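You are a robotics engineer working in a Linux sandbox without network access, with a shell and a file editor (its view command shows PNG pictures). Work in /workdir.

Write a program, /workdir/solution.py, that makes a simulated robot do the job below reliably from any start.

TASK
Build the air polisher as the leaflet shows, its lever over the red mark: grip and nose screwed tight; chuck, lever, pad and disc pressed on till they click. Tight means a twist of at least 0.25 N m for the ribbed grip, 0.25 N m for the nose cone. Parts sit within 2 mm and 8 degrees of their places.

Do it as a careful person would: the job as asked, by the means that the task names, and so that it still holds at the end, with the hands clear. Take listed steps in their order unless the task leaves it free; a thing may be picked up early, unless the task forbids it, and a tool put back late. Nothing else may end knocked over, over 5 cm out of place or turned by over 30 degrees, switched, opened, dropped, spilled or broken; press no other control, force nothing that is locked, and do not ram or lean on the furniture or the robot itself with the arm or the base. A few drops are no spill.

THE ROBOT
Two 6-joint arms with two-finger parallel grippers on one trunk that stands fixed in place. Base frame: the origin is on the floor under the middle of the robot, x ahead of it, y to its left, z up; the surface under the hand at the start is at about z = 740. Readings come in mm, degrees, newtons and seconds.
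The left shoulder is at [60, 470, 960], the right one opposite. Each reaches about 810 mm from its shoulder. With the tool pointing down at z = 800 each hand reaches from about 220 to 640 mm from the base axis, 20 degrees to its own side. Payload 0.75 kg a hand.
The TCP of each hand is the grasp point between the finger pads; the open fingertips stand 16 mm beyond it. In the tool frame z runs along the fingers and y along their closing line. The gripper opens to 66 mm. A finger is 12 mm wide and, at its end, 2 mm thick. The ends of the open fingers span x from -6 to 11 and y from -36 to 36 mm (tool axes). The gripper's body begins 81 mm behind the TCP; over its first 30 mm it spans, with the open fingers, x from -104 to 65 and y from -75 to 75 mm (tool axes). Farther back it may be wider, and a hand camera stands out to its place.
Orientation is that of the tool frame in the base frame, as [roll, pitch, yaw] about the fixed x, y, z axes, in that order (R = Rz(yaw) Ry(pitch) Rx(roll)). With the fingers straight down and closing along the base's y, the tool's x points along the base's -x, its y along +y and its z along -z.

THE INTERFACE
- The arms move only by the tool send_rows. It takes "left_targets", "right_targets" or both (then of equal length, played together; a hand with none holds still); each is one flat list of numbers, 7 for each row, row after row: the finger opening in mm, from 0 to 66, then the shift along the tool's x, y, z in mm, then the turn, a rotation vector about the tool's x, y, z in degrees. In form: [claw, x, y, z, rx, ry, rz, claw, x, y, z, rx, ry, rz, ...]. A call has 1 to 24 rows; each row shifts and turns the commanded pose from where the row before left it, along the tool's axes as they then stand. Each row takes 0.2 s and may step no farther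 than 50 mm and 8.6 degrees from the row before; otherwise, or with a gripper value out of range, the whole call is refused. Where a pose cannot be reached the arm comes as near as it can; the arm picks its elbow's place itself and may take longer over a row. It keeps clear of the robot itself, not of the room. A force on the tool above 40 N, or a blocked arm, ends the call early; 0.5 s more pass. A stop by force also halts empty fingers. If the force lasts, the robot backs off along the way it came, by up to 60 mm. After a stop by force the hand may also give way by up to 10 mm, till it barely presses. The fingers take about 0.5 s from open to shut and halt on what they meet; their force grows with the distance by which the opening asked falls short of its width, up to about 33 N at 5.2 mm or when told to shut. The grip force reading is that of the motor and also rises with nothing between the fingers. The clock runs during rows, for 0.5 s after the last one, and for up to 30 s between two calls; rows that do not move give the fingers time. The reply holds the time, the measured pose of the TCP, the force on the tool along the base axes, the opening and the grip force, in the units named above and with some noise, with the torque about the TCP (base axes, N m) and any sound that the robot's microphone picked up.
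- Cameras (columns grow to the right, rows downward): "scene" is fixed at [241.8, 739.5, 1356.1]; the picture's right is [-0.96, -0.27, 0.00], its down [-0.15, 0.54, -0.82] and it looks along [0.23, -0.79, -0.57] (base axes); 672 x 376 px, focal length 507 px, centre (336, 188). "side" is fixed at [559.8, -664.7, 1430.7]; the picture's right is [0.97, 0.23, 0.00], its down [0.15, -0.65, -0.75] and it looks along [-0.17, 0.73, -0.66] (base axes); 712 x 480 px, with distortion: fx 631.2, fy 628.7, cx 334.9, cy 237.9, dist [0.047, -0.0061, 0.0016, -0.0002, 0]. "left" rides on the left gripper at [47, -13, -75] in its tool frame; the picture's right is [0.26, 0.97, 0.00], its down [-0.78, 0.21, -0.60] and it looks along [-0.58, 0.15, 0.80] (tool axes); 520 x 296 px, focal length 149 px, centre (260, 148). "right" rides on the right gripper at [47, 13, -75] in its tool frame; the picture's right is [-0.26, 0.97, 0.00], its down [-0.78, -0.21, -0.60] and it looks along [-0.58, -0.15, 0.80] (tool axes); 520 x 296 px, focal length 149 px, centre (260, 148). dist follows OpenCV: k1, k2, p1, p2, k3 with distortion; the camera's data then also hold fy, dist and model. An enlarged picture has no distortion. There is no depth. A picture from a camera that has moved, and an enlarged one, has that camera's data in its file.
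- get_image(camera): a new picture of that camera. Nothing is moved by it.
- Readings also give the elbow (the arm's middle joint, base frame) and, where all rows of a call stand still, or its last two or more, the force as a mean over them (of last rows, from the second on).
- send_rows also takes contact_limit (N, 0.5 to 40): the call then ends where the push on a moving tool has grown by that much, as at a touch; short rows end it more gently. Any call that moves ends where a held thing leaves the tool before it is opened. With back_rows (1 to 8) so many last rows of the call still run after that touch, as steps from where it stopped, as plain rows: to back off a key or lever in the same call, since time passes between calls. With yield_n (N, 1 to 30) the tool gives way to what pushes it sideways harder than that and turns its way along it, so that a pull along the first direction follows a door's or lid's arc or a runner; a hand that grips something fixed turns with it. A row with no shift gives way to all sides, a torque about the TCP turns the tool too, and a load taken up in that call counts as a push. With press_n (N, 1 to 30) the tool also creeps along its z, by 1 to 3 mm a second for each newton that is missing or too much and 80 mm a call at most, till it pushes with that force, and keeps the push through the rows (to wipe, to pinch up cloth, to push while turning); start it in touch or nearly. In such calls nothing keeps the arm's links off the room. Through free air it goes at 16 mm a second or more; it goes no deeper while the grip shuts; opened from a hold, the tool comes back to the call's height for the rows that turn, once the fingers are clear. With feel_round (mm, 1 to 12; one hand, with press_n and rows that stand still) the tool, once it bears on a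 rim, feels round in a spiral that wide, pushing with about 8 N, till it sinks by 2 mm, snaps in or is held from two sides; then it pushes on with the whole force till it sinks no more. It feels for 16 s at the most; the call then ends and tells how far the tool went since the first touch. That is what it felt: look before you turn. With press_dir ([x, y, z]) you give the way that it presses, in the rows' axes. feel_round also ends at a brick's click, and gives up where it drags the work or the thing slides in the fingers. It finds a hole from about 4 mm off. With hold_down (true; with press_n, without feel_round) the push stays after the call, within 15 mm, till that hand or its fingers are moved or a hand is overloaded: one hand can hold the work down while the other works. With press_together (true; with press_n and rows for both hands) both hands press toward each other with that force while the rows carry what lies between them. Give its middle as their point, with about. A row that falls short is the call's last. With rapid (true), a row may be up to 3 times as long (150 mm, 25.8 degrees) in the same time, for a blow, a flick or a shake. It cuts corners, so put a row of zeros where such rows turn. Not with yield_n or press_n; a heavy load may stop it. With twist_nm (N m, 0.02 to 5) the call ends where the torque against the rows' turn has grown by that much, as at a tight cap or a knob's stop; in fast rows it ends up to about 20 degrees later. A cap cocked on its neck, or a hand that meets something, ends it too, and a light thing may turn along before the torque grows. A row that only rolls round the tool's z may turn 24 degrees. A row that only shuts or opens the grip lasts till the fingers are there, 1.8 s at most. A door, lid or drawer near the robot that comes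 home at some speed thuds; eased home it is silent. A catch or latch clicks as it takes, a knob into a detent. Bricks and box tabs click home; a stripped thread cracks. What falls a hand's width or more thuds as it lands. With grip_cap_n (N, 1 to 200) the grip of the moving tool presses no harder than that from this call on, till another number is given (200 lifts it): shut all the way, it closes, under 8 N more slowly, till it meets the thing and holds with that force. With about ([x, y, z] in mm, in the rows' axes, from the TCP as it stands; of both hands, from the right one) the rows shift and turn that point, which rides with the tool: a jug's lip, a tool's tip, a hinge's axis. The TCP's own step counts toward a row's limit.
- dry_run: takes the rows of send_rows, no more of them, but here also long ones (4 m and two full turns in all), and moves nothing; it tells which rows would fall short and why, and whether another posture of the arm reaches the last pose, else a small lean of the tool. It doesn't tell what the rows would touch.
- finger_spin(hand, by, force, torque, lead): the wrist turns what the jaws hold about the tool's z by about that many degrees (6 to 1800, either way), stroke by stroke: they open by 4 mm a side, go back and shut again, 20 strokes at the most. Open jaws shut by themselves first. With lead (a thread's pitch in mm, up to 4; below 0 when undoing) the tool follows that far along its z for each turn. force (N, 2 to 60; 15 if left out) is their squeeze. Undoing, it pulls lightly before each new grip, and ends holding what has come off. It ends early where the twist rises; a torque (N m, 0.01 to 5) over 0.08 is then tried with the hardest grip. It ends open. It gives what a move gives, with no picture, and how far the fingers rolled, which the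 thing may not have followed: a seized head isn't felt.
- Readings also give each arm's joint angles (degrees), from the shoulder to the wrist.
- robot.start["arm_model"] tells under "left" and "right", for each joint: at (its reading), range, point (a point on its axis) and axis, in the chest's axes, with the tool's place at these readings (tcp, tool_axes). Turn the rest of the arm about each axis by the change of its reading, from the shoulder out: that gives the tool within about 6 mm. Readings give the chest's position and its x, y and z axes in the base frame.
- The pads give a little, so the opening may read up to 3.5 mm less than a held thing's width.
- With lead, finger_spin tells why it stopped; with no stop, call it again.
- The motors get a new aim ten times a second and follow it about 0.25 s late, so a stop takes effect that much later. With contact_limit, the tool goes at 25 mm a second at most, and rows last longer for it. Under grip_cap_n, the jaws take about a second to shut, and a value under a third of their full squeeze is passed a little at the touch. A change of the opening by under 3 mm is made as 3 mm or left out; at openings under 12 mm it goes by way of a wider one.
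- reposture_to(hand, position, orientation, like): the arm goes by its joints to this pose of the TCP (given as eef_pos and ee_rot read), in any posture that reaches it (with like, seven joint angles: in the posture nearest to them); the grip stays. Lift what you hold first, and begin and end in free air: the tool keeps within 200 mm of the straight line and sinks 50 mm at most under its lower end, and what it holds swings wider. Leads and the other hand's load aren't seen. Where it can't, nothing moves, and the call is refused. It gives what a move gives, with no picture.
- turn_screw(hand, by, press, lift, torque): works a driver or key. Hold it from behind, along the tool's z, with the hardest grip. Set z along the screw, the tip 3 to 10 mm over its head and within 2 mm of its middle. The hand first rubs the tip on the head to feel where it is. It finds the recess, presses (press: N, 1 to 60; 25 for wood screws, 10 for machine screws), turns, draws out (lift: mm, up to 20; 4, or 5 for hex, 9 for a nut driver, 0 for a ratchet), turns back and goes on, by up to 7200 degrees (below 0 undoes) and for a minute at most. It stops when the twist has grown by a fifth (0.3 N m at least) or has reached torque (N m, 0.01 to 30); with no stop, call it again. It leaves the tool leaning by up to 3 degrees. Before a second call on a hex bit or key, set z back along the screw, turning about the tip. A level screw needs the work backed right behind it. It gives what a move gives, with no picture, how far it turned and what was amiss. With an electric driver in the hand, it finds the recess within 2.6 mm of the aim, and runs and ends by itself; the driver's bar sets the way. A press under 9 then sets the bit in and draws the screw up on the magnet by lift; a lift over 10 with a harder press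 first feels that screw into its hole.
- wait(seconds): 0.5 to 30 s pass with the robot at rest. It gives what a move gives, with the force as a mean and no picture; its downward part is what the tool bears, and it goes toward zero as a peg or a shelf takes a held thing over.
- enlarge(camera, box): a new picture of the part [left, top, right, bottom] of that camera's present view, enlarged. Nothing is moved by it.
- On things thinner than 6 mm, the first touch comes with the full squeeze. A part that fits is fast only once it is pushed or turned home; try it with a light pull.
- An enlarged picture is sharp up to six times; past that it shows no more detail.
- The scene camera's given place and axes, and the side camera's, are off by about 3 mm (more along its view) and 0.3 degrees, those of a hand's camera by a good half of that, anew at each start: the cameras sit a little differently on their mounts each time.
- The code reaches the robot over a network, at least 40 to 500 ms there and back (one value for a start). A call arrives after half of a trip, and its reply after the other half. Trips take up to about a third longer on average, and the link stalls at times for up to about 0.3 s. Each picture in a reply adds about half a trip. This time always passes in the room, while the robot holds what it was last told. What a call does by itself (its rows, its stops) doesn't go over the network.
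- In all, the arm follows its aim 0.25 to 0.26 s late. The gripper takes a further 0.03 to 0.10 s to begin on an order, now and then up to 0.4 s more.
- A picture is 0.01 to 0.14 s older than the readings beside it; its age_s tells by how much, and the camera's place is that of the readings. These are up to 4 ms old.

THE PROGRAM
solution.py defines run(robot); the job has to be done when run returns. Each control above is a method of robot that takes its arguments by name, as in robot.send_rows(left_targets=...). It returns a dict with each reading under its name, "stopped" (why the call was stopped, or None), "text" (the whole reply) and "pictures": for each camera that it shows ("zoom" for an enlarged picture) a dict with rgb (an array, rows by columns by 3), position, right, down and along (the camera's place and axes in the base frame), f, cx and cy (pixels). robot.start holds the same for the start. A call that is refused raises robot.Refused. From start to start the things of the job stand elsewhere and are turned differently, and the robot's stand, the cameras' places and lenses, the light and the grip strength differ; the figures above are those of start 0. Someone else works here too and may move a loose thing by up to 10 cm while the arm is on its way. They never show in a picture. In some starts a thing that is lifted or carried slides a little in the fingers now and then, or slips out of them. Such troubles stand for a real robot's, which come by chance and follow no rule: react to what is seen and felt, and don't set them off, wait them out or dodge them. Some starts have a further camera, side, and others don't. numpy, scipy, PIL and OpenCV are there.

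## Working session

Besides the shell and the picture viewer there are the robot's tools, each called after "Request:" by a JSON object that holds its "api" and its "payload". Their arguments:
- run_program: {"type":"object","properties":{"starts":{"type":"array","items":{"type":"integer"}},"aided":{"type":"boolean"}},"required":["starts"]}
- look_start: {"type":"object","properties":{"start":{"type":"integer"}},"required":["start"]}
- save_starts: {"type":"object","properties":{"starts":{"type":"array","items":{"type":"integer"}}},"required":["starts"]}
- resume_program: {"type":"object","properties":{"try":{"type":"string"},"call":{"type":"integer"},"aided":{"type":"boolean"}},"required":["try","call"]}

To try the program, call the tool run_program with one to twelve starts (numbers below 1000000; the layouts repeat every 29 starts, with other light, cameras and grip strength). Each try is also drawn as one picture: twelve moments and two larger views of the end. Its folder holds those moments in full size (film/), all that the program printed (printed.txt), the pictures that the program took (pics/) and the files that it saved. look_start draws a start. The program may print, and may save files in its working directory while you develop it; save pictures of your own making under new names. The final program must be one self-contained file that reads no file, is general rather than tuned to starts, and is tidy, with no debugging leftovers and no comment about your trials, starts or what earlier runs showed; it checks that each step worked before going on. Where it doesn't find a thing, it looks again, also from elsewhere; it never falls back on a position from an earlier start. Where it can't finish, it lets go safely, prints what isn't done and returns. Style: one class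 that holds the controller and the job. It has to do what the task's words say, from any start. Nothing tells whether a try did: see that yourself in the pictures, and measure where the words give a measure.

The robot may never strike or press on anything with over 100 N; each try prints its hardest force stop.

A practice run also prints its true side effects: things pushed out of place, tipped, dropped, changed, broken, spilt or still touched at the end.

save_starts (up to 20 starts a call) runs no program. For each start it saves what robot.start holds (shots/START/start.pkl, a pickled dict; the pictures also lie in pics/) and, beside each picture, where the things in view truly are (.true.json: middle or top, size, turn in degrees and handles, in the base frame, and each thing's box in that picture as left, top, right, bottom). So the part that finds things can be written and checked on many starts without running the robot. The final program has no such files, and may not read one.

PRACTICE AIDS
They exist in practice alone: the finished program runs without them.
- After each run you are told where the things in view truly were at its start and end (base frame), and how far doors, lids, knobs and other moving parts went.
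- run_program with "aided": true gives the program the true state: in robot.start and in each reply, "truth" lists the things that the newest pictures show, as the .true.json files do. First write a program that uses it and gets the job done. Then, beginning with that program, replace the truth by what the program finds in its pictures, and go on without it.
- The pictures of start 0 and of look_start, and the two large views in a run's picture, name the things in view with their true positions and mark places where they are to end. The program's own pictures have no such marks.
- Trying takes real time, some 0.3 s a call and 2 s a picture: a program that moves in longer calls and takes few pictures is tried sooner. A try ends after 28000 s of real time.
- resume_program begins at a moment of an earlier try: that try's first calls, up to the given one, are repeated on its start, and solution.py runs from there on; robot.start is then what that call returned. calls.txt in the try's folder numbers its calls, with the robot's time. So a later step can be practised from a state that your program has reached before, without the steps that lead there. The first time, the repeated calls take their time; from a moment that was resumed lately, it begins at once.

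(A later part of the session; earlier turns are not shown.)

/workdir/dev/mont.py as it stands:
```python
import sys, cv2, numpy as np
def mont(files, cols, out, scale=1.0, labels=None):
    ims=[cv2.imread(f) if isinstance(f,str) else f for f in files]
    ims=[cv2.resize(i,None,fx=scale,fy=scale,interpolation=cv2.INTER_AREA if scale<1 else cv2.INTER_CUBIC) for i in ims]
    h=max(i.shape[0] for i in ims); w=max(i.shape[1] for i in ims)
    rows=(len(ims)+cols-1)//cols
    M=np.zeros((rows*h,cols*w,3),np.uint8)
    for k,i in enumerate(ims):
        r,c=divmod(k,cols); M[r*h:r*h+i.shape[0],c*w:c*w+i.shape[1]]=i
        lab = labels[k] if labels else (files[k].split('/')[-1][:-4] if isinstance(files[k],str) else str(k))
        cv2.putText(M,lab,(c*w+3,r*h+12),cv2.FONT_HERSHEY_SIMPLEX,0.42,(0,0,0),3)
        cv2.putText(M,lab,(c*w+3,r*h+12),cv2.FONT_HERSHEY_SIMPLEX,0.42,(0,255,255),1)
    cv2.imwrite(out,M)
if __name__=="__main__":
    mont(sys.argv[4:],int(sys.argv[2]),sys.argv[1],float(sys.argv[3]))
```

Request:
{"api": "run_program", "payload": {"starts": [30,32,33,34,37,40,41,43]}}

```text
start 30: the program ran to its end; ended at 3442 s after 2042 calls; force stops 1, the hardest at 40 N; side effects: none; picture: runs/040_start30/film.png
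truly, at the start (base frame, mm): tail head middle [423.0, -149.0, 771.0], turned -81.0 degrees; exhaust ring middle [440.0, -288.0, 760.0], turned -81.0 degrees; locating pin middle [528.0, 123.0, 779.0], turned -81.0 degrees; ball bearing middle [367.0, 156.0, 762.0], turned -81.0 degrees; end plate middle [358.0, 230.0, 760.0], turned -81.0 degrees; ball bearing middle [421.0, 165.0, 762.0], turned -81.0 degrees; end plate middle [431.0, 241.0, 760.0], turned -81.0 degrees; motor cylinder middle [506.0, 253.0, 776.0], turned -81.0 degrees; rotor middle [516.0, 179.0, 796.0], turned -81.0 degrees; vane middle [376.0, 99.0, 765.0], turned -81.0 degrees; vane middle [412.0, 105.0, 765.0], turned -81.0 degrees; vane middle [447.0, 110.0, 765.0], turned -81.0 degrees; vane middle [483.0, 116.0, 765.0], turned -81.0 degrees; shaft spacer middle [466.0, 172.0, 764.0], turned -81.0 degrees; ribbed grip middle [589.0, -260.0, 794.0], turned -81.0 degrees; nose cone middle [511.0, -175.0, 771.0], turned -81.0 degrees
truly, at the end (base frame, mm): tail head middle [488.0, 0.0, 776.0], turned -90.0 degrees; exhaust ring middle [495.0, 0.0, 791.0], turned -45.0 degrees; locating pin middle [515.0, 0.0, 824.0], turned -138.0 degrees; ball bearing middle [495.0, 0.0, 805.0], turned -84.0 degrees; end plate middle [495.0, 0.0, 807.0], turned -91.0 degrees; ball bearing middle [495.0, 0.0, 857.0], turned -89.0 degrees; end plate middle [495.0, 0.0, 855.0], turned -93.0 degrees; motor cylinder middle [495.0, 0.0, 831.0], turned -91.0 degrees; rotor middle [495.0, 0.0, 851.0], turned 0.0 degrees; vane middle [495.0, -10.0, 831.0], turned 89.0 degrees; vane middle [505.0, -1.0, 831.0], turned 179.0 degrees; vane middle [495.0, 11.0, 831.0], turned -90.0 degrees; vane middle [485.0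, 0.0, 831.0], turned 0.0 degrees; shaft spacer middle [495.0, 0.0, 871.0], turned -90.0 degrees; ribbed grip middle [495.0, 0.0, 833.0], turned -66.0 degrees; nose cone middle [495.0, 0.0, 875.0], turned -75.0 degrees
done ['disc'] calls 2042 real 9574

start 32: the program ran to its end; ended at 2483 s after 1447 calls; force stops 0; side effects: none; picture: runs/040_start32/film.png
truly, at the start (base frame, mm): tail head middle [419.0, -134.0, 771.0], turned -116.0 degrees; exhaust ring middle [354.0, -258.0, 760.0], turned -116.0 degrees; locating pin middle [599.0, 193.0, 779.0], turned -66.0 degrees; ball bearing middle [435.0, 184.0, 762.0], turned -66.0 degrees; end plate middle [407.0, 253.0, 760.0], turned -66.0 degrees; ball bearing middle [485.0, 206.0, 762.0], turned -66.0 degrees; end plate middle [475.0, 283.0, 760.0], turned -66.0 degrees; motor cylinder middle [545.0, 313.0, 776.0], turned -66.0 degrees; rotor middle [573.0, 245.0, 796.0], turned -66.0 degrees; vane middle [458.0, 131.0, 765.0], turned -66.0 degrees; vane middle [491.0, 146.0, 765.0], turned -66.0 degrees; vane middle [524.0, 160.0, 765.0], turned -66.0 degrees; vane middle [557.0, 175.0, 765.0], turned -66.0 degrees; shaft spacer middle [527.0, 225.0, 764.0], turned -66.0 degrees; ribbed grip middle [492.0, -321.0, 794.0], turned -116.0 degrees; nose cone middle [477.0, -206.0, 771.0], turned -116.0 degrees
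truly, at the end (base frame, mm): tail head middle [488.0, 0.0, 776.0], turned -90.0 degrees; exhaust ring middle [495.0, 0.0, 791.0], turned -54.0 degrees; locating pin middle [514.0, 0.0, 824.0], turned -104.0 degrees; ball bearing middle [494.0, 0.0, 805.0], turned -69.0 degrees; end plate middle [495.0, 0.0, 807.0], turned -90.0 degrees; ball bearing middle [495.0, 0.0, 857.0], turned -84.0 degrees; end plate middle [495.0, 0.0, 855.0], turned -91.0 degrees; motor cylinder middle [495.0, 0.0, 831.0], turned -92.0 degrees; rotor middle [494.0, 0.0, 851.0], turned 1.0 degrees; vane middle [495.0, -10.0, 831.0], turned 91.0 degrees; vane middle [504.0, 0.0, 831.0], turned -179.0 degrees; vane middle [494.0, 12.0, 831.0], turned -89.0 degrees; vane middle [485.0, -1.0, 831.0], turned 1.0 degrees; shaft spacer middle [494.0, 0.0, 871.0], turned -92.0 degrees; ribbed grip middle [495.0, 0.0, 833.0], turned -96.0 degrees; nose cone middle [495.0, 0.0, 875.0], turned -103.0 degrees
done ['disc'] calls 1447 real 7438

start 33: the program ran to its end; ended at 2477 s after 1340 calls; force stops 0; side effects: none; picture: runs/040_start33/film.png
truly, at the start (base frame, mm): tail head middle [446.0, -184.0, 771.0], turned -60.0 degrees; exhaust ring middle [512.0, -308.0, 760.0], turned -60.0 degrees; locating pin middle [617.0, 144.0, 779.0], turned -77.0 degrees; ball bearing middle [454.0, 167.0, 762.0], turned -77.0 degrees; end plate middle [439.0, 240.0, 760.0], turned -77.0 degrees; ball bearing middle [506.0, 179.0, 762.0], turned -77.0 degrees; end plate middle [511.0, 256.0, 760.0], turned -77.0 degrees; motor cylinder middle [586.0, 273.0, 776.0], turned -77.0 degrees; rotor middle [600.0, 200.0, 796.0], turned -77.0 degrees; vane middle [466.0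, 110.0, 765.0], turned -77.0 degrees; vane middle [502.0, 118.0, 765.0], turned -77.0 degrees; vane middle [537.0, 126.0, 765.0], turned -77.0 degrees; vane middle [572.0, 134.0, 765.0], turned -77.0 degrees; shaft spacer middle [551.0, 189.0, 764.0], turned -77.0 degrees; ribbed grip middle [642.0, -228.0, 794.0], turned -60.0 degrees; nose cone middle [538.0, -177.0, 771.0], turned -60.0 degrees
truly, at the end (base frame, mm): tail head middle [488.0, 0.0, 776.0], turned -90.0 degrees; exhaust ring middle [496.0, 0.0, 791.0], turned -36.0 degrees; locating pin middle [515.0, 0.0, 824.0], turned -121.0 degrees; ball bearing middle [495.0, 0.0, 805.0], turned -93.0 degrees; end plate middle [495.0, 0.0, 807.0], turned -90.0 degrees; ball bearing middle [495.0, 0.0, 857.0], turned -87.0 degrees; end plate middle [495.0, 0.0, 855.0], turned -91.0 degrees; motor cylinder middle [495.0, 0.0, 831.0], turned -90.0 degrees; rotor middle [495.0, 0.0, 851.0], turned 2.0 degrees; vane middle [495.0, -11.0, 831.0], turned 92.0 degrees; vane middle [505.0, 0.0, 831.0], turned -178.0 degrees; vane middle [495.0, 10.0, 831.0], turned -88.0 degrees; vane middle [481.0, -1.0, 831.0], turned 3.0 degrees; shaft spacer middle [495.0, 0.0, 871.0], turned -100.0 degrees; ribbed grip middle [495.0, 0.0, 833.0], turned -51.0 degrees; nose cone middle [495.0, 0.0, 875.0], turned -56.0 degrees
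done ['disc'] calls 1340 real 7661

start 34: the program ran to its end; ended at 2641 s after 1375 calls; force stops 0; side effects: none; picture: runs/040_start34/film.png
truly, at the start (base frame, mm): tail head middle [447.0, -115.0, 771.0], turned -96.0 degrees; exhaust ring middle [427.0, -253.0, 760.0], turned -96.0 degrees; locating pin middle [537.0, 87.0, 779.0], turned -117.0 degrees; ball bearing middle [427.0, 209.0, 762.0], turned -117.0 degrees; end plate middle [463.0, 274.0, 760.0], turned -117.0 degrees; ball bearing middle [475.0, 185.0, 762.0], turned -117.0 degrees; end plate middle [529.0, 240.0, 760.0], turned -117.0 degrees; motor cylinder middle [596.0, 205.0, 776.0], turned -117.0 degrees; rotor middle [560.0, 141.0, 796.0], turned -117.0 degrees; vane middle [401.0, 158.0, 765.0], turned -117.0 degrees; vane middle [433.0, 141.0, 765.0], turned -117.0 degrees; vane middle [465.0, 125.0, 765.0], turned -117.0 degrees; vane middle [497.0, 108.0, 765.0], turned -117.0 degrees; shaft spacer middle [516.0, 164.0, 764.0], turned -117.0 degrees; ribbed grip middle [579.0, -266.0, 794.0], turned -96.0 degrees; nose cone middle [525.0, -164.0, 771.0], turned -96.0 degrees
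truly, at the end (base frame, mm): tail head middle [488.0, 0.0, 776.0], turned -90.0 degrees; exhaust ring middle [495.0, 0.0, 791.0], turned -54.0 degrees; locating pin middle [515.0, 0.0, 824.0], turned -114.0 degrees; ball bearing middle [495.0, 0.0, 805.0], turned -139.0 degrees; end plate middle [495.0, 0.0, 807.0], turned -90.0 degrees; ball bearing middle [495.0, 0.0, 857.0], turned -123.0 degrees; end plate middle [495.0, 0.0, 855.0], turned -90.0 degrees; motor cylinder middle [495.0, 0.0, 831.0], turned -91.0 degrees; rotor middle [495.0, -1.0, 851.0], turned 1.0 degrees; vane middle [495.0, -11.0, 831.0], turned 90.0 degrees; vane middle [506.0, -1.0, 831.0], turned 180.0 degrees; vane middle [495.0, 11.0, 831.0], turned -90.0 degrees; vane middle [485.0, -1.0, 831.0], turned 0.0 degrees; shaft spacer middle [495.0, 0.0, 871.0], turned -124.0 degrees; ribbed grip middle [495.0, 0.0, 833.0], turned -89.0 degrees; nose cone middle [495.0, 0.0, 875.0], turned -93.0 degrees
done ['disc'] calls 1375 real 8405

start 37: the program ran to its end; ended at 2344 s after 1344 calls; force stops 0; side effects: none; picture: runs/040_start37/film.png
truly, at the start (base frame, mm): tail head middle [456.0, -173.0, 771.0], turned -71.0 degrees; exhaust ring middle [496.0, -307.0, 760.0], turned -71.0 degrees; locating pin middle [511.0, 143.0, 779.0], turned -64.0 degrees; ball bearing middle [347.0, 127.0, 762.0], turned -64.0 degrees; end plate middle [316.0, 194.0, 760.0], turned -64.0 degrees; ball bearing middle [396.0, 151.0, 762.0], turned -64.0 degrees; end plate middle [383.0, 227.0, 760.0], turned -64.0 degrees; motor cylinder middle [451.0, 260.0, 776.0], turned -64.0 degrees; rotor middle [482.0, 193.0, 796.0], turned -64.0 degrees; vane middle [373.0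, 75.0, 765.0], turned -64.0 degrees; vane middle [405.0, 91.0, 765.0], turned -64.0 degrees; vane middle [437.0, 107.0, 765.0], turned -64.0 degrees; vane middle [470.0, 122.0, 765.0], turned -64.0 degrees; shaft spacer middle [437.0, 171.0, 764.0], turned -64.0 degrees; ribbed grip middle [639.0, -254.0, 794.0], turned -71.0 degrees; nose cone middle [548.0, -184.0, 771.0], turned -71.0 degrees
truly, at the end (base frame, mm): tail head middle [488.0, 0.0, 776.0], turned -90.0 degrees; exhaust ring middle [496.0, 0.0, 791.0], turned -64.0 degrees; locating pin middle [515.0, 0.0, 824.0], turned -107.0 degrees; ball bearing middle [496.0, 0.0, 805.0], turned -43.0 degrees; end plate middle [496.0, 0.0, 807.0], turned -90.0 degrees; ball bearing middle [496.0, 0.0, 857.0], turned -48.0 degrees; end plate middle [496.0, 0.0, 855.0], turned -89.0 degrees; motor cylinder middle [496.0, 0.0, 831.0], turned -91.0 degrees; rotor middle [496.0, 0.0, 851.0], turned -2.0 degrees; vane middle [495.0, -12.0, 831.0], turned 88.0 degrees; vane middle [506.0, -1.0, 831.0], turned 178.0 degrees; vane middle [497.0, 10.0, 831.0], turned -92.0 degrees; vane middle [486.0, 0.0, 831.0], turned -2.0 degrees; shaft spacer middle [496.0, 0.0, 871.0], turned -59.0 degrees; ribbed grip middle [495.0, 0.0, 833.0], turned -60.0 degrees; nose cone middle [495.0, 0.0, 875.0], turned -63.0 degrees
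done ['disc'] calls 1344 real 7407

start 40: the program ran to its end; ended at 4957 s after 3454 calls; force stops 1, the hardest at 40 N; side effects: none; picture: runs/040_start40/film.png
truly, at the start (base frame, mm): tail head middle [465.0, -116.0, 771.0], turned -107.0 degrees; exhaust ring middle [419.0, -248.0, 760.0], turned -107.0 degrees; locating pin middle [475.0, 121.0, 779.0], turned -111.0 degrees; ball bearing middle [353.0, 231.0, 762.0], turned -111.0 degrees; end plate middle [382.0, 300.0, 760.0], turned -111.0 degrees; ball bearing middle [403.0, 212.0, 762.0], turned -111.0 degrees; end plate middle [451.0, 273.0, 760.0], turned -111.0 degrees; motor cylinder middle [522.0, 245.0, 776.0], turned -111.0 degrees; rotor middle [493.0, 177.0, 796.0], turned -111.0 degrees; vane middle [332.0, 177.0, 765.0], turned -111.0 degrees; vane middle [365.0, 164.0, 765.0], turned -111.0 degrees; vane middle [399.0, 151.0, 765.0], turned -111.0 degrees; vane middle [432.0, 138.0, 765.0], turned -111.0 degrees; shaft spacer middle [446.0, 195.0, 764.0], turned -111.0 degrees; ribbed grip middle [565.0, -290.0, 794.0], turned -107.0 degrees; nose cone middle [532.0, -179.0, 771.0], turned -107.0 degrees
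truly, at the end (base frame, mm): tail head middle [488.0, 0.0, 776.0], turned -90.0 degrees; exhaust ring middle [496.0, 0.0, 791.0], turned -116.0 degrees; locating pin middle [515.0, 0.0, 824.0], turned -102.0 degrees; ball bearing middle [495.0, 1.0, 805.0], turned -91.0 degrees; end plate middle [495.0, 0.0, 807.0], turned -91.0 degrees; ball bearing middle [496.0, 1.0, 857.0], turned -137.0 degrees; end plate middle [495.0, 1.0, 855.0], turned -91.0 degrees; motor cylinder middle [496.0, 1.0, 831.0], turned -93.0 degrees; rotor middle [496.0, 1.0, 851.0], turned 4.0 degrees; vane middle [496.0, -10.0, 831.0], turned 95.0 degrees; vane middle [506.0, 2.0, 831.0], turned -175.0 degrees; vane middle [495.0, 11.0, 831.0], turned -86.0 degrees; vane middle [484.0, 0.0, 831.0], turned 4.0 degrees; shaft spacer middle [496.0, 1.0, 871.0], turned -124.0 degrees; ribbed grip middle [495.0, 0.0, 833.0], turned -98.0 degrees; nose cone middle [495.0, 0.0, 875.0], turned -103.0 degrees
GAVE UP chuck
done ['lever'] calls 3454 real 12618

start 41: the program ran to its end; ended at 3883 s after 2825 calls; force stops 2, the hardest at 40 N; side effects: none; picture: runs/040_start41/film.png
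truly, at the start (base frame, mm): tail head middle [366.0, -123.0, 771.0], turned -97.0 degrees; exhaust ring middle [345.0, -261.0, 760.0], turned -97.0 degrees; locating pin middle [477.0, 133.0, 779.0], turned -94.0 degrees; ball bearing middle [328.0, 203.0, 762.0], turned -94.0 degrees; end plate middle [335.0, 277.0, 760.0], turned -94.0 degrees; ball bearing middle [381.0, 199.0, 762.0], turned -94.0 degrees; end plate middle [409.0, 271.0, 760.0], turned -94.0 degrees; motor cylinder middle [485.0, 265.0, 776.0], turned -94.0 degrees; rotor middle [477.0, 191.0, 796.0], turned -94.0 degrees; vane middle [323.0, 145.0, 765.0], turned -94.0 degrees; vane middle [359.0, 142.0, 765.0], turned -94.0 degrees; vane middle [395.0, 140.0, 765.0], turned -94.0 degrees; vane middle [431.0, 137.0, 765.0], turned -94.0 degrees; shaft spacer middle [427.0, 195.0, 764.0], turned -94.0 degrees; ribbed grip middle [496.0, -276.0, 794.0], turned -97.0 degrees; nose cone middle [444.0, -173.0, 771.0], turned -97.0 degrees
truly, at the end (base frame, mm): tail head middle [488.0, 0.0, 776.0], turned -90.0 degrees; exhaust ring middle [495.0, 1.0, 791.0], turned -134.0 degrees; locating pin middle [515.0, 0.0, 824.0], turned -114.0 degrees; ball bearing middle [496.0, 0.0, 805.0], turned -58.0 degrees; end plate middle [495.0, 1.0, 807.0], turned -93.0 degrees; ball bearing middle [496.0, 0.0, 857.0], turned -121.0 degrees; end plate middle [496.0, 0.0, 855.0], turned -95.0 degrees; motor cylinder middle [496.0, 1.0, 831.0], turned -93.0 degrees; rotor middle [496.0, 0.0, 851.0], turned 1.0 degrees; vane middle [496.0, -10.0, 831.0], turned 91.0 degrees; vane middle [506.0, 0.0, 831.0], turned -179.0 degrees; vane middle [496.0, 11.0, 831.0], turned -90.0 degrees; vane middle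 [486.0, 0.0, 831.0], turned 1.0 degrees; shaft spacer middle [496.0, 0.0, 871.0], turned -133.0 degrees; ribbed grip middle [495.0, 0.0, 833.0], turned -90.0 degrees; nose cone middle [495.0, 0.0, 875.0], turned -93.0 degrees
GAVE UP chuck
done ['lever'] calls 2825 real 11855

start 43: the program ran to its end; ended at 2161 s after 1314 calls; force stops 0; side effects: none; picture: runs/040_start43/film.png
truly, at the start (base frame, mm): tail head middle [385.0, -80.0, 771.0], turned -110.0 degrees; exhaust ring middle [332.0, -209.0, 760.0], turned -110.0 degrees; locating pin middle [515.0, 114.0, 779.0], turned -86.0 degrees; ball bearing middle [357.0, 162.0, 762.0], turned -86.0 degrees; end plate middle [354.0, 236.0, 760.0], turned -86.0 degrees; ball bearing middle [411.0, 165.0, 762.0], turned -86.0 degrees; end plate middle [428.0, 241.0, 760.0], turned -86.0 degrees; motor cylinder middle [504.0, 246.0, 776.0], turned -86.0 degrees; rotor middle [507.0, 172.0, 796.0], turned -86.0 degrees; vane middle [361.0, 104.0, 765.0], turned -86.0 degrees; vane middle [397.0, 106.0, 765.0], turned -86.0 degrees; vane middle [433.0, 109.0, 765.0], turned -86.0 degrees; vane middle [469.0, 111.0, 765.0], turned -86.0 degrees; shaft spacer middle [457.0, 168.0, 764.0], turned -86.0 degrees; ribbed grip middle [476.0, -258.0, 794.0], turned -110.0 degrees; nose cone middle [449.0, -146.0, 771.0], turned -110.0 degrees
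truly, at the end (base frame, mm): tail head middle [488.0, 0.0, 776.0], turned -90.0 degrees; exhaust ring middle [495.0, 0.0, 791.0], turned -64.0 degrees; locating pin middle [515.0, 0.0, 824.0], turned -118.0 degrees; ball bearing middle [495.0, 0.0, 805.0], turned -94.0 degrees; end plate middle [495.0, 0.0, 807.0], turned -90.0 degrees; ball bearing middle [495.0, 0.0, 857.0], turned -116.0 degrees; end plate middle [495.0, 0.0, 855.0], turned -90.0 degrees; motor cylinder middle [496.0, 0.0, 831.0], turned -90.0 degrees; rotor middle [495.0, -1.0, 851.0], turned -3.0 degrees; vane middle [505.0, -1.0, 831.0], turned 178.0 degrees; vane middle [485.0, 0.0, 831.0], turned -2.0 degrees; shaft spacer middle [495.0, 0.0, 871.0], turned -102.0 degrees; ribbed grip middle [495.0, 0.0, 833.0], turned -109.0 degrees; nose cone middle [495.0, 0.0, 875.0], turned -104.0 degrees; chuck middle [495.0, -1.0, 904.0], turned 27.0 degrees; backing pad middle [495.0, -1.0, 923.0], turned -92.0 degrees
done ['disc'] calls 1314 real 6882
```

```bash
cd /workdir; for s in 30 32 33 34 37 43; do echo "--- $s"; grep -E "^!!|FOUND|SEEK|PASS|DRAG|placed.*False" runs/040_start$s/log.txt | cut -c1-140; done
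```

```text
--- 30
!! cylinder: stopped in row 10 (left hand): the held thing left the tool; the commanded pose is now the measured one; trying again
  SEEK cylinder [510. 247. 800.]
  FOUND [499.1 252.6 776.3] tilt 0 63s
!! cylinder: the cylinder has turned in the jaws; trying again
!! cylinder: something holds the left hand back; trying again
!! cylinder: the cylinder does not go onto the pin; trying again
  SEEK cylinder [323.   2. 764.]
  FOUND [323.3   4.5 760.7] tilt 0 54s
!! cylinder: the cylinder does not go onto the pin; trying again
!! cylinder: the cylinder does not go onto the pin; trying again
!! cylinder: something holds the right hand back; trying again
  SEEK cylinder [322.  -2. 763.]
  FOUND [322.9  -2.  760.7] tilt 1 50s
!! lever: stopped in row 2 (right hand): the force on the tool passed its limit at 40 N (the readings are from after the stop); the commande
!! done ['disc'] calls 2042 real 9574
--- 32
!! lower plate: a place is out of the left arm's reach; trying again
  PASS ON
!! lower plate: the lower plate cannot be passed on; trying again
  SEEK lower plate [381.  -1. 750.]
  FOUND [380.7  -0.7 744. ] tilt 0 57s
!! done ['disc'] calls 1447 real 7438
--- 33
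  SEEK chuck [ 490. -249.  769.]
  FOUND [ 487.7 -182.5  769.4] tilt 2 42s
!! done ['disc'] calls 1340 real 7661
--- 34
!! done ['disc'] calls 1375 real 8405
--- 37
!! done ['disc'] calls 1344 real 7407
--- 43
  SEEK cylinder [506. 251. 776.]
  FOUND [492.1 195.8 776.5] tilt 0 49s
!! chuck: stopped in row 8 (right hand): the held thing left the tool; the commanded pose is now the measured one; trying again
  SEEK chuck [ 367. -145.  895.]
  FOUND [ 383.7 -168.   765.3] tilt 86 61s
!! done ['disc'] calls 1314 real 6882
```

```bash
cd /workdir; for s in 40 41; do echo "--- $s"; grep -E "^==|^!!|FOUND|SEEK|PASS|DRAG|placed.*False" runs/040_start$s/log.txt | cut -c1-140; done
```

```text
--- 40
== survey at call 0, time 0, real 0
== tail at call 12, time 21, real 32
!! tail: stopped in row 7 (right hand): the held thing left the tool; the commanded pose is now the measured one; trying again
  SEEK tail [ 473. -119.  858.]
  FOUND [ 466.6 -126.9  772.4] tilt 27 78s
!! tail: something holds the right hand back; trying again
  SEEK tail [ 467. -127.  772.]
  FOUND [ 466.9 -126.8  772.6] tilt 27 67s
== lower bearing at call 138, time 248, real 311
== ring at call 172, time 303, real 374
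== pin at call 218, time 368, real 455
== lower plate at call 263, time 428, real 527
== rotor at call 319, time 505, real 642
== cylinder at call 373, time 578, real 762
== turn vane 1 at call 428, time 655, real 933
== vane 1 at call 452, time 694, real 994
== turn vane 2 at call 493, time 761, real 1147
== vane 2 at call 528, time 819, real 1272
== turn vane 3 at call 566, time 884, real 1411
== vane 3 at call 607, time 951, real 1560
== turn vane 4 at call 645, time 1013, real 1688
== vane 4 at call 684, time 1077, real 1838
== upper plate at call 721, time 1139, real 1969
== upper bearing at call 769, time 1212, real 2092
== spacer at call 827, time 1291, real 2443
== grip at call 863, time 1344, real 2541
== nose at call 1057, time 1651, real 3960
== lever at call 1256, time 1958, real 5574
== chuck at call 1399, time 2136, real 6908
!! chuck: the chuck does not go onto the rotor; trying again
!! chuck: the chuck does not go onto the rotor; trying again
!! chuck: the chuck does not go onto the rotor; trying again
  SEEK chuck [360.  -0. 754.]
  FOUND [360.   -1.8 753.2] tilt 0 36s
!! chuck: the chuck does not go onto the rotor; trying again
  SEEK chuck [504.  -7. 904.]
  FOUND [ 566.1 -155.2  764.4] tilt 87 262s
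!! chuck: stopped in row 10 (right hand): the held thing left the tool; the commanded pose is now the measured one; trying again
  SEEK chuck [ 571. -152.  788.]
  FOUND [ 570.5 -155.9  765.3] tilt 88 45s
  SEEK chuck [507. -11. 903.]
  FOUND [ 460.4 -115.8  780. ] tilt 37 139s
  SEEK chuck [ 460. -116.  780.]
  FOUND [645.  -90.6 747.8] tilt 87 317s
  SEEK chuck [506. -10. 904.]
  FOUND [549.4 -80.5 749.3] tilt 85 46s
   hold right PASS cost 0.3 lean 105 az -4 world-lean 20 at [0. 0. 6.] spot [3.2 0.  9. ] room 20 3s
  PASS ON
  PASSED
  SEEK chuck [497.  -9. 904.]
  FOUND [ 442.2 -132.6  765. ] tilt 88 208s
   hold right PASS cost 0.0 lean 105 az -1 world-lean 17 at [0. 0. 6.] spot [3.1 0.  8.8] room 20 4s
  PASS ON
  PASSED
  SEEK chuck [496.  -7. 904.]
  FOUND [ 463.9 -180.2  765.2] tilt 88 233s
!! chuck: the chuck does not go onto the rotor; trying again
!! chuck: the chuck does not go onto the rotor; trying again
!! chuck: the chuck does not go onto the rotor; trying again
!! chuck: stopped in row 13 (right hand): the force on the tool passed its limit at 40 N (the readings are from after the stop) (hand on the
!! GAVE UP chuck
== withdraw at call 3442
!! done ['lever'] calls 3454 real 12618
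--- 41
== survey at call 0, time 0, real 0
== tail at call 12, time 20, real 30
== lower bearing at call 45, time 70, real 94
== ring at call 85, time 132, real 174
== pin at call 127, time 195, real 275
== lower plate at call 167, time 249, real 352
== rotor at call 218, time 320, real 449
== cylinder at call 260, time 377, real 531
== turn vane 1 at call 311, time 448, real 667
== vane 1 at call 333, time 484, real 722
== turn vane 2 at call 368, time 539, real 838
== vane 2 at call 403, time 597, real 973
== turn vane 3 at call 439, time 656, real 1111
== vane 3 at call 472, time 712, real 1266
== turn vane 4 at call 513, time 774, real 1403
== vane 4 at call 545, time 832, real 1568
== upper plate at call 580, time 889, real 1699
== upper bearing at call 624, time 957, real 1817
  placed upper bearing [ 0.06 -0.43  6.68] [ -0.74   0.04 -28.81] False tail yaw -0.2
== spacer at call 696, time 1062, real 2213
== grip at call 731, time 1114, real 2341
== nose at call 918, time 1417, real 3844
== lever at call 1136, time 1750, real 5718
== chuck at call 1197, time 1836, real 6257
!! chuck: the chuck does not go onto the rotor; trying again
!! chuck: the chuck does not go onto the rotor; trying again
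!! chuck: the chuck does not go onto the rotor; trying again
  SEEK chuck [358.  -3. 757.]
  FOUND [356.4  -7.6 754.2] tilt 0 40s
!! chuck: the chuck does not go onto the rotor; trying again
!! chuck: the chuck does not go onto the rotor; trying again
!! chuck: the chuck does not go onto the rotor; trying again
!! chuck: stopped in row 14 (left hand): the force on the tool passed its limit at 40 N (the readings are from after the stop) (hand on the 
  SEEK chuck [319.   2. 756.]
  FOUND [317.7   4.1 754. ] tilt 0 39s
!! chuck: the chuck does not go onto the rotor; trying again
!! chuck: the chuck does not go onto the rotor; trying again
!! chuck: the chuck does not go onto the rotor; trying again
!! chuck: stopped in row 14 (left hand): the force on the tool passed its limit at 40 N (the readings are from after the stop) (hand on the 
  SEEK chuck [339.   2. 755.]
  FOUND [338.3   3.4 753.4] tilt 0 39s
!! chuck: the chuck does not go onto the rotor; trying again
!! chuck: the chuck does not go onto the rotor; trying again
!! chuck: the chuck does not go onto the rotor; trying again
!! GAVE UP chuck
== withdraw at call 2814
!! done ['lever'] calls 2825 real 11855
```

```bash
cd /workdir; cat dev/lg.sh; dev/lg.sh 040_start41 chuck '^xxxx' 170 | head -120
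```

```text
#!/bin/bash
# lg.sh RUN stage [pattern-to-drop]
awk -v s="== $2 at" 'index($0,s)==1{p=1;print;next} /^==/{p=0} p' /workdir/runs/$1/log.txt | sed "s/np.float64//g; s/  */ /g; s/\[ /[/g; s/ \]/]/g; s/\. / /g; s/\.\]/]/g; s/^ //; s/^steer //" | grep -vE "${3:-zzzz}" | cut -c1-${4:-130}
== chuck at call 1197, time 1836, real 6257
hold right cost 3.1 lean 25 az 80 world-lean 25 at [0 0 22] spot [2.5 0 7] room 20 2s
travel #1201 r [359 -193 826] off [-1 1 3] q [36 15 123 34 25 -68]
fit right board+3 #1202R n=246 0.43 
refit chuck #1202R n=62 0.52 
fit right board+3 #1204R n=60 0.39 
refit chuck #1204R n=158 0.52 
#1205 r [-0.9 1.1 5.3] -> [-1.4 0.1 -1.2] F [0.0, -1.0, 2.4]
settle 1 calls [-1.45 0.13 -1.19]
#1206 r [-1.4 0.1 1.8] -> [0.6 1.7 1.5] F [-3.9, -3.2, 1.5]
#1207 r [0.6 1.7 1.5] -> [-0.2 1.3 1.7] F [-0.5, 0.3, -0.3]
#1208 r [-0.2 1.3 1.7] -> [0.2 1.1 0.6] F [-3.8, -1.2, 3.0]
#1209 r [0.2 1.1 0.6] -> [-0.1 0.2 0.5] F [-2.6, -1.8, 0.1]
settle 4 calls [-0.1 0.19 0.51]
grip #1210 r 0.0 18.7
#1211 r [0 0 -18] -> [-0.4 0.8 1.6] F [4.0, 2.4, -4.2]
travel #1213 l [401 104 977] off [0 -0 -1] q [46 12 95 4 44 2]
travel #1215 r [493 5 954] off [1 -1 -2] q [48 48 40 -3 68 3]
refit pin+17 #1216R n=341 0.32 
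refit pin+17 #1217L n=255 0.47 
refit chuck #1216R n=81 0.48 #1217L n=39 0.66 ('kept0', [46, 41]) 
refit pin+17 #1219R n=277 0.34 
refit pin+17 #1220L n=289 0.38 
refit chuck #1219R n=146 0.48 #1220L n=61 0.56 
enter rotor
#1221 r [-0.1 0.5 4.6] -> [-0.7 0.5 1.9] F [8.5, 9.2, 1.1]
#1222 r [-0.7 0.5 1.9] -> [0.4 -0 1.1] F [7.4, 9.8, 0.3]
settle 2 calls [0.38 -0.01 1.06]
#1223 r [0.7 0.3 6.9] -> [0.3 -0.3 3.6] F [8.2, 9.1, 2.1]
#1224 r [0.3 -0.3 3.6] -> [0.7 0.1 3.6] F [8.6, 7.7, 4.4]
#1225 r [0 -0.7 -9.6] -> [-0.1 -0.4 -0.2] F [-4.4, -4.6, -3.2]
#1226 r [0.2 -0.1 4.8] -> [0 -0.5 -0.5] F [6.4, 6.1, -0.2]
settle 2 calls [0.03 -0.45 -0.49]
refit pin+17 #1227R n=279 0.36 
refit pin+17 #1228L n=323 0.43 
refit chuck #1227R n=165 0.52 #1228L n=61 0.51 
#1229 r [1.8 -0.1 1.8] -> [-0.5 -1.4 0.8] F [-1.7, -1.8, -3.4]
#1230 r [-0.5 -1.4 0.8] -> [-0.2 -0.5 -2.1] F [7.5, 8.0, 2.6]
#1231 r [-0.5 -0.8 -7.1] -> [0.2 0 0.7] F [-1.0, -2.5, -0.9]
#1232 r [0.5 0.4 5.7] -> [0.3 0.2 1.4] F [5.4, 6.9, 1.1]
settle 4 calls [0.28 0.22 1.4]
#1233 r [0.6 0.6 7.2] -> [0.8 0.8 3.8] F [7.0, 7.3, 4.3]
#1234 r [0.8 0.8 3.8] -> [0.7 0.6 3.7] F [6.0, 7.7, 5.0]
#1235 r [-0 -0.2 -9.5] -> [0.4 0.4 3.1] F [-5.4, -6.4, -2.2]
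#1236 r [0.7 0.7 8.1] -> [0.5 0.3 2] F [5.7, 5.6, 0.4]
settle 2 calls [0.46 0.31 1.95]
refit pin+17 #1237R n=294 0.37 
refit pin+17 #1238L n=328 0.42 
refit chuck #1237R n=156 0.55 #1238L n=62 0.56 
#1239 r [0.9 0.9 4.7] -> [-0.3 -0.5 0.1] F [5.8, 6.3, 1.9]
#1240 r [-0.3 -0.5 0.1] -> [0.2 0 0.1] F [4.1, 5.2, 0.5]
settle 2 calls [0.22 0.01 0.09]
#1241 r [0.5 0.3 5.9] -> [1.2 1.1 3.9] F [6.0, 6.2, 5.2]
#1242 r [1.2 1.1 3.9] -> [0.8 0.7 3.8] F [6.6, 7.3, 5.4]
#1243 r [0.1 -0 -9.4] -> [-0.5 -0.5 -0.4] F [-4.9, -5.7, -2.1]
#1244 r [-0.2 -0.2 4.6] -> [0 0.1 1.5] F [3.6, 5.1, 1.6]
settle 2 calls [0.02 0.09 1.46]
refit pin+17 #1245R n=284 0.36 
refit pin+17 #1246L n=329 0.42 
refit chuck #1245R n=160 0.53 #1246L n=56 0.54 
#1247 r [0.3 -0.3 3.6] -> [-0.4 -0.4 2.2] F [1.6, 1.0, 1.3]
#1248 r [-0.4 -0.4 2.2] -> [0.2 -0 -0.1] F [0.8, 0.7, 0.2]
settle 2 calls [0.17 -0.01 -0.09]
#1249 r [0.5 0.3 5.7] -> [1.5 1.3 3.8] F [6.3, 6.6, 8.3]
#1250 r [1.5 1.3 3.8] -> [1.7 1.6 3.7] F [6.1, 5.6, 8.5]
#1251 r [1 0.8 -9.5] -> [-0.1 0.1 1.3] F [-3.7, -5.2, -1.9]
#1252 r [0.2 0.4 6.3] -> [0.3 0 1.4] F [2.3, 2.1, 1.4]
settle 2 calls [0.31 0.03 1.37]
refit pin+17 #1253R n=294 0.37 
refit pin+17 #1254L n=331 0.41 
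refit chuck #1253R n=155 0.53 #1254L n=56 0.45 ('kept0', [75, 70]) 
#1255 r [0.9 0.2 3.8] -> [-0.1 -0.8 -0.3] F [3.2, 3.4, 1.5]
#1256 r [-0.1 -0.8 -0.3] -> [0.4 -0.3 -0.2] F [2.0, 2.9, 1.4]
#1257 r [0.4 -0.3 -0.2] -> [0.3 -0.2 -0.4] F [-3.8, -5.0, -1.5]
settle 3 calls [0.33 -0.21 -0.42]
#1258 r [0.6 0.1 5.4] -> [0.9 0.6 3.7] F [3.9, 3.3, 4.4]
#1259 r [0.9 0.6 3.7] -> [1.2 0.8 3.7] F [2.8, 4.1, 5.4]
#1260 r [0.5 0.1 -9.5] -> [0.3 -0.2 1.9] F [-7.6, -8.2, -2.6]
#1261 r [0.6 0.2 6.9] -> [1 0.7 1.3] F [-4.6, -5.0, -1.4]
settle 2 calls [0.98 0.72 1.3]
refit pin+17 #1262R n=295 0.35 
refit pin+17 #1263L n=333 0.41 
refit chuck #1262R n=156 0.54 #1263L n=56 0.48 
#1264 r [1 1.3 3.8] -> [0.5 0.7 1.4] F [3.4, 3.7, 1.4]
#1265 r [0.5 0.7 1.4] -> [-0.4 -0.6 -0.3] F [4.3, 3.3, -0.4]
#1266 r [-0.4 -0.6 -0.3] -> [-0.9 -1 -1.2] F [-0.9, -2.6, -0.5]
#1267 r [-1.2 -1.3 -6.2] -> [-0.3 -0.2 -1.3] F [-5.6, -5.9, -2.5]
#1268 r [-0.1 0.1 3.7] -> [-0.1 -0 0.1] F [3.9, 5.1, 1.5]
settle 5 calls [-0.11 -0.03 0.06]
#1269 r [0.2 0.3 5.9] -> [1 1.7 3.5] F [5.7, 7.2, 7.4]
#1270 r [1 1.7 3.5] -> [0.2 0.5 3.6] F [7.1, 9.5, 6.1]
#1271 r [-0.5 -0.3 -9.6] -> [-0.3 -0.3 0.2] F [-6.1, -7.4, -2.2]
#1272 r [0 -0 5.2] -> [0.5 0.7 3.1] F [3.1, 3.1, 0.7]
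#1273 r [0.5 0.7 3.1] -> [-0.8 -0.7 -2.7] F [4.2, 4.5, 1.7]
#1274 r [-1 -1.1 -7.7] -> [-0.3 -0.1 -0.4] F [-5.9, -6.9, -1.8]
#1275 r [-0.1 0.2 4.6] -> [0 0.3 1.4] F [2.2, 3.8, 2.2]
settle 5 calls [0.02 0.28 1.39]
refit pin+17 #1276R n=292 0.36 
refit pin+17 #1277L n=330 0.42 
refit chuck #1276R n=156 0.56 #1277L n=56 0.50 
#1278 r [1.2 0 3.9] -> [0.2 -0.5 1.7] F [3.8, 3.8, 1.9]
#1279 r [0.2 -0.5 1.7] -> [-0.4 -0.3 -1.1] F [3.6, 3.6, 1.1]
settle 2 calls [-0.39 -0.31 -1.12]
#1280 r [-0.1 0 4.7] -> [1.4 1.7 3.8] F [4.8, 5.8, 8.6]
#1281 r [1.4 1.7 3.8] -> [0.6 0.9 3.7] F [4.0, 4.4, 6.8]
#1282 r [-0.1 0.2 -9.5] -> [-0.2 -0.2 1.2] F [-7.2, -8.5, -2.1]
#1283 r [0.1 0.1 6.2] -> [0.4 0.6 2.5] F [2.1, 3.2, 1.4]
#1284 r [0.4 0.6 2.5] -> [-0.3 -0.2 -1.4] F [0.1, 1.2, 0.7]
settle 3 calls [-0.34 -0.24 -1.41]
refit pin+17 #1285R n=273 0.37 
refit pin+17 #1286L n=313 0.43 
refit chuck #1285R n=168 0.52 #1286L n=57 0.57 
#1287 r [0.2 1.6 1.1] -> [-0.2 -0.8 0.4] F [-5.5, -5.4, -2.6]
#1288 r [-0.2 -0.8 0.4] -> [0.4 0.1 1.1] F [0.7, 0.6, 0.9]
settle 2 calls [0.43 0.11 1.07]
#1289 r [0.7 0.5 6.9] -> [1.1 0.8 3.8] F [4.0, 2.8, 2.9]
#1290 r [1.1 0.8 3.8] -> [1.3 0.9 3.7] F [4.6, 5.2, 7.3]
#1291 r [0.6 0.1 -9.5] -> [0.1 -0.3 0.4] F [-7.9, -7.4, -2.7]
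#1292 r [0.4 0 5.4] -> [0.2 -0.4 -0.8] F [3.4, 3.3, 1.8]
settle 2 calls [0.21 -0.37 -0.81]
```

```bash
cd /workdir; dev/lg.sh 040_start40 chuck '^xxxx' 170 | head -90; grep -E "sunk|placed vane" runs/040_start43/log.txt
```

```text
== chuck at call 1399, time 2136, real 6908
hold right cost 1.9 lean 25 az 50 world-lean 25 at [0 0 22] spot [2.5 0 7] room 20 3s
travel #1402 r [452 -189 826] off [-0 2 1] q [37 24 109 -4 24 10]
fit right board+3 #1403R n=287 0.49 
refit chuck #1403R n=63 0.45 
fit right board+3 #1405R n=48 0.61 
refit chuck #1405R n=157 0.47 
#1406 r [-0.4 0.3 6.5] -> [-0.9 0.1 -1.4] F [0.4, 0.3, 4.0]
settle 1 calls [-0.94 0.09 -1.44]
#1407 r [-0.9 0.1 1.6] -> [-1.1 0.1 -0.7] F [0.5, -0.1, 2.6]
#1408 r [-1.1 0.1 -0.7] -> [-0.9 -0.3 -1] F [-3.1, -2.0, 1.4]
#1409 r [-2.5 -1.4 -6] -> [0.8 0.7 0.9] F [-0.4, 0.0, -3.0]
#1410 r [2.4 1.8 5.9] -> [0.6 0 1.5] F [1.9, 2.3, -0.3]
#1411 r [0.6 0 1.5] -> [0 1 1.5] F [1.4, 0.4, 0.1]
#1412 r [0 1 1.5] -> [-0.2 1.1 1.4] F [0.2, 0.3, 0.2]
#1413 r [-0.2 1.1 1.4] -> [0.2 0.5 1.4] F [1.2, 1.5, -0.5]
#1414 r [0.2 0.5 1.4] -> [0.1 0.5 1.5] F [1.0, 0.6, 0.5]
settle 8 calls [0.12 0.47 1.52]
grip #1415 r 0.0 18.8
#1416 r [0 0 -18] -> [-1.1 0.4 -0.3] F [3.6, 3.8, -3.9]
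travel #1418 l [411 95 977] off [0 1 -2] q [47 14 92 0 49 -0]
travel #1420 r [503 -3 955] off [1 -1 -2] q [47 49 37 -0 71 4]
refit pin+17 #1421R n=309 0.33 
refit pin+17 #1422L n=242 0.43 
refit chuck #1421R n=82 0.52 #1422L n=44 0.61 
refit pin+17 #1424R n=266 0.33 
refit pin+17 #1425L n=281 0.32 
refit chuck #1424R n=146 0.49 #1425L n=61 0.64 
enter rotor
#1426 r [1.5 -2.1 5.6] -> [0.2 -1 3.6] F [3.4, 4.5, -1.4]
#1427 r [0.2 -1 3.6] -> [0.3 0.7 2.5] F [7.9, 8.3, 0.8]
#1428 r [0.3 0.7 2.5] -> [0.4 0.1 1.3] F [6.1, 9.0, 1.7]
settle 3 calls [0.36 0.11 1.34]
#1429 r [0.7 0.4 7.1] -> [0.9 0.5 3.9] F [7.7, 8.6, 3.2]
#1430 r [0.9 0.5 3.9] -> [0.7 0.1 3.9] F [7.7, 8.2, 3.8]
#1431 r [-0 -0.6 -9.3] -> [0.1 -0.5 -2.6] F [-1.4, -2.2, -3.0]
#1432 r [0.4 -0.2 2.4] -> [0.1 -0.6 -0.6] F [6.6, 6.1, 1.2]
settle 2 calls [0.06 -0.63 -0.61]
refit pin+17 #1433R n=262 0.36 
refit pin+17 #1434L n=303 0.35 
refit chuck #1433R n=172 0.51 #1434L n=62 0.62 
#1435 r [0.7 -0.2 1.2] -> [-1 0.7 1.2] F [6.2, 4.8, 0.3]
#1436 r [-1 0.7 1.2] -> [0.6 -0.9 1.3] F [-3.1, -3.0, -2.4]
#1437 r [0.6 -0.9 1.3] -> [1 -1 1.6] F [-3.3, -3.2, -2.1]
#1438 r [1 -1 1.6] -> [0 0.6 1.9] F [2.3, 1.8, 0.4]
#1439 r [0 0.6 1.9] -> [-0.3 0.1 -0.2] F [5.2, 5.9, 1.2]
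settle 5 calls [-0.28 0.09 -0.16]
#1440 r [0 0.4 5.6] -> [0.8 1.5 4.2] F [4.6, 5.0, 3.3]
#1441 r [0.8 1.5 4.2] -> [0.8 1.5 4.1] F [6.7, 6.7, 4.8]
#1442 r [0.8 1.5 4.1] -> [0 0.5 3.9] F [7.2, 8.3, 5.5]
#1443 r [-0.7 -0.3 -9.3] -> [-0.1 0.2 -0.9] F [-6.3, -7.1, -2.7]
#1444 r [0.1 0.5 4.1] -> [0.2 0.4 2.3] F [4.5, 3.5, 1.3]
#1445 r [0.2 0.4 2.3] -> [-0.5 0 -0.5] F [4.9, 4.1, 1.0]
settle 3 calls [-0.55 0.05 -0.51]
refit pin+17 #1446R n=259 0.36 
refit pin+17 #1447L n=301 0.35 
refit chuck #1446R n=171 0.51 #1447L n=63 0.66 
#1448 r [0.1 0.5 1.6] -> [-1 0.5 1.5] F [3.3, 3.6, 0.6]
#1449 r [-1 0.5 1.5] -> [-0.2 0.9 1.3] F [3.0, 3.8, 1.5]
#1450 r [-0.2 0.9 1.3] -> [0.2 0.4 1.1] F [3.3, 4.2, 1.2]
settle 3 calls [0.18 0.39 1.13]
#1451 r [0.5 0.7 6.9] -> [1.3 0.9 3.8] F [5.1, 6.9, 7.3]
#1452 r [1.3 0.9 3.8] -> [1.2 0.8 3.8] F [7.2, 6.8, 9.1]
#1453 r [0.4 0 -9.4] -> [-0.2 -0.7 -0.8] F [-7.6, -7.6, -3.5]
#1454 r [0.1 -0.3 4.2] -> [1.3 0.6 4] F [0.9, 0.9, 1.8]
#1455 r [1.3 0.6 4] -> [0.1 -0.5 -1] F [3.2, 3.8, 1.6]
settle 3 calls [0.08 -0.47 -1.05]
refit pin+17 #1456R n=258 0.36 
refit pin+17 #1457L n=299 0.35 
refit chuck #1456R n=174 0.51 #1457L n=60 0.71 
#1458 r [0.2 -1.1 1.2] -> [-1.6 0.4 -0.6] F [-5.8, -6.0, -0.5]
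#1459 r [-1.6 0.4 -0.6] -> [0.3 -0.1 -0.4] F [-2.9, -2.6, 0.7]
settle 2 calls [0.26 -0.06 -0.4]
#1460 r [0.6 0.3 5.4] -> [1.4 0.8 3.7] F [2.9, 3.8, 6.1]
#1461 r [1.4 0.8 3.7] -> [1.3 0.7 3.6] F [5.4, 6.8, 8.6]
#1462 r [0.5 -0 -9.6] -> [0.9 0.6 1.1] F [-6.9, -8.6, -1.5]
#1463 r [1.2 0.9 6.1] -> [-0.2 -0.3 -2] F [3.7, 3.0, 2.1]
settle 2 calls [-0.24 -0.32 -2]
refit pin+17 #1464R n=255 0.36 
refit pin+17 #1465L n=295 0.35 
refit chuck #1464R n=184 0.53 #1465L n=60 0.66 
#1466 r [1.3 -0.1 0.4] -> [0.3 -0.2 -0] F [-0.4, -1.8, -1.3]
settle 1 calls [0.31 -0.24 -0.01]
#1467 r [0.6 0.1 5.8] -> [1.2 1.3 3.5] F [6.1, 5.9, 7.0]
#1468 r [1.2 1.3 3.5] -> [0.9 1.1 3.4] F [6.0, 7.2, 7.0]
#1469 r [0.2 0.3 -9.8] -> [0 0.1 -0.2] F [-7.0, -7.0, -3.2]
#1470 r [0.3 0.4 4.8] -> [0.7 0.6 3.2] F [2.0, 1.8, 2.1]
#1471 r [0.7 0.6 3.2] -> [-0.2 -0.2 0.3] F [2.8, 3.8, 1.4]
settle 3 calls [-0.16 -0.24 0.34]
refit pin+17 #1472R n=260 0.37 
  sunk True
  sunk True
  sunk True
  sunk True
```

```bash
cd /workdir; cat ov.sh; ./ov.sh 040_start41 0.9 2 1227 1228 1245 1246
```

```text
#!/bin/bash
# ov.sh RUN scale cols n1 n2 ...
d=$(ls -d /workdir/runs/$1*/ | head -1); s=$2; c=$3; shift 3
python /workdir/dev/mont.py /workdir/dev/m1.png $c $s $(for n in "$@"; do printf "$d/ov/%04d.jpg " $n; done)
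```

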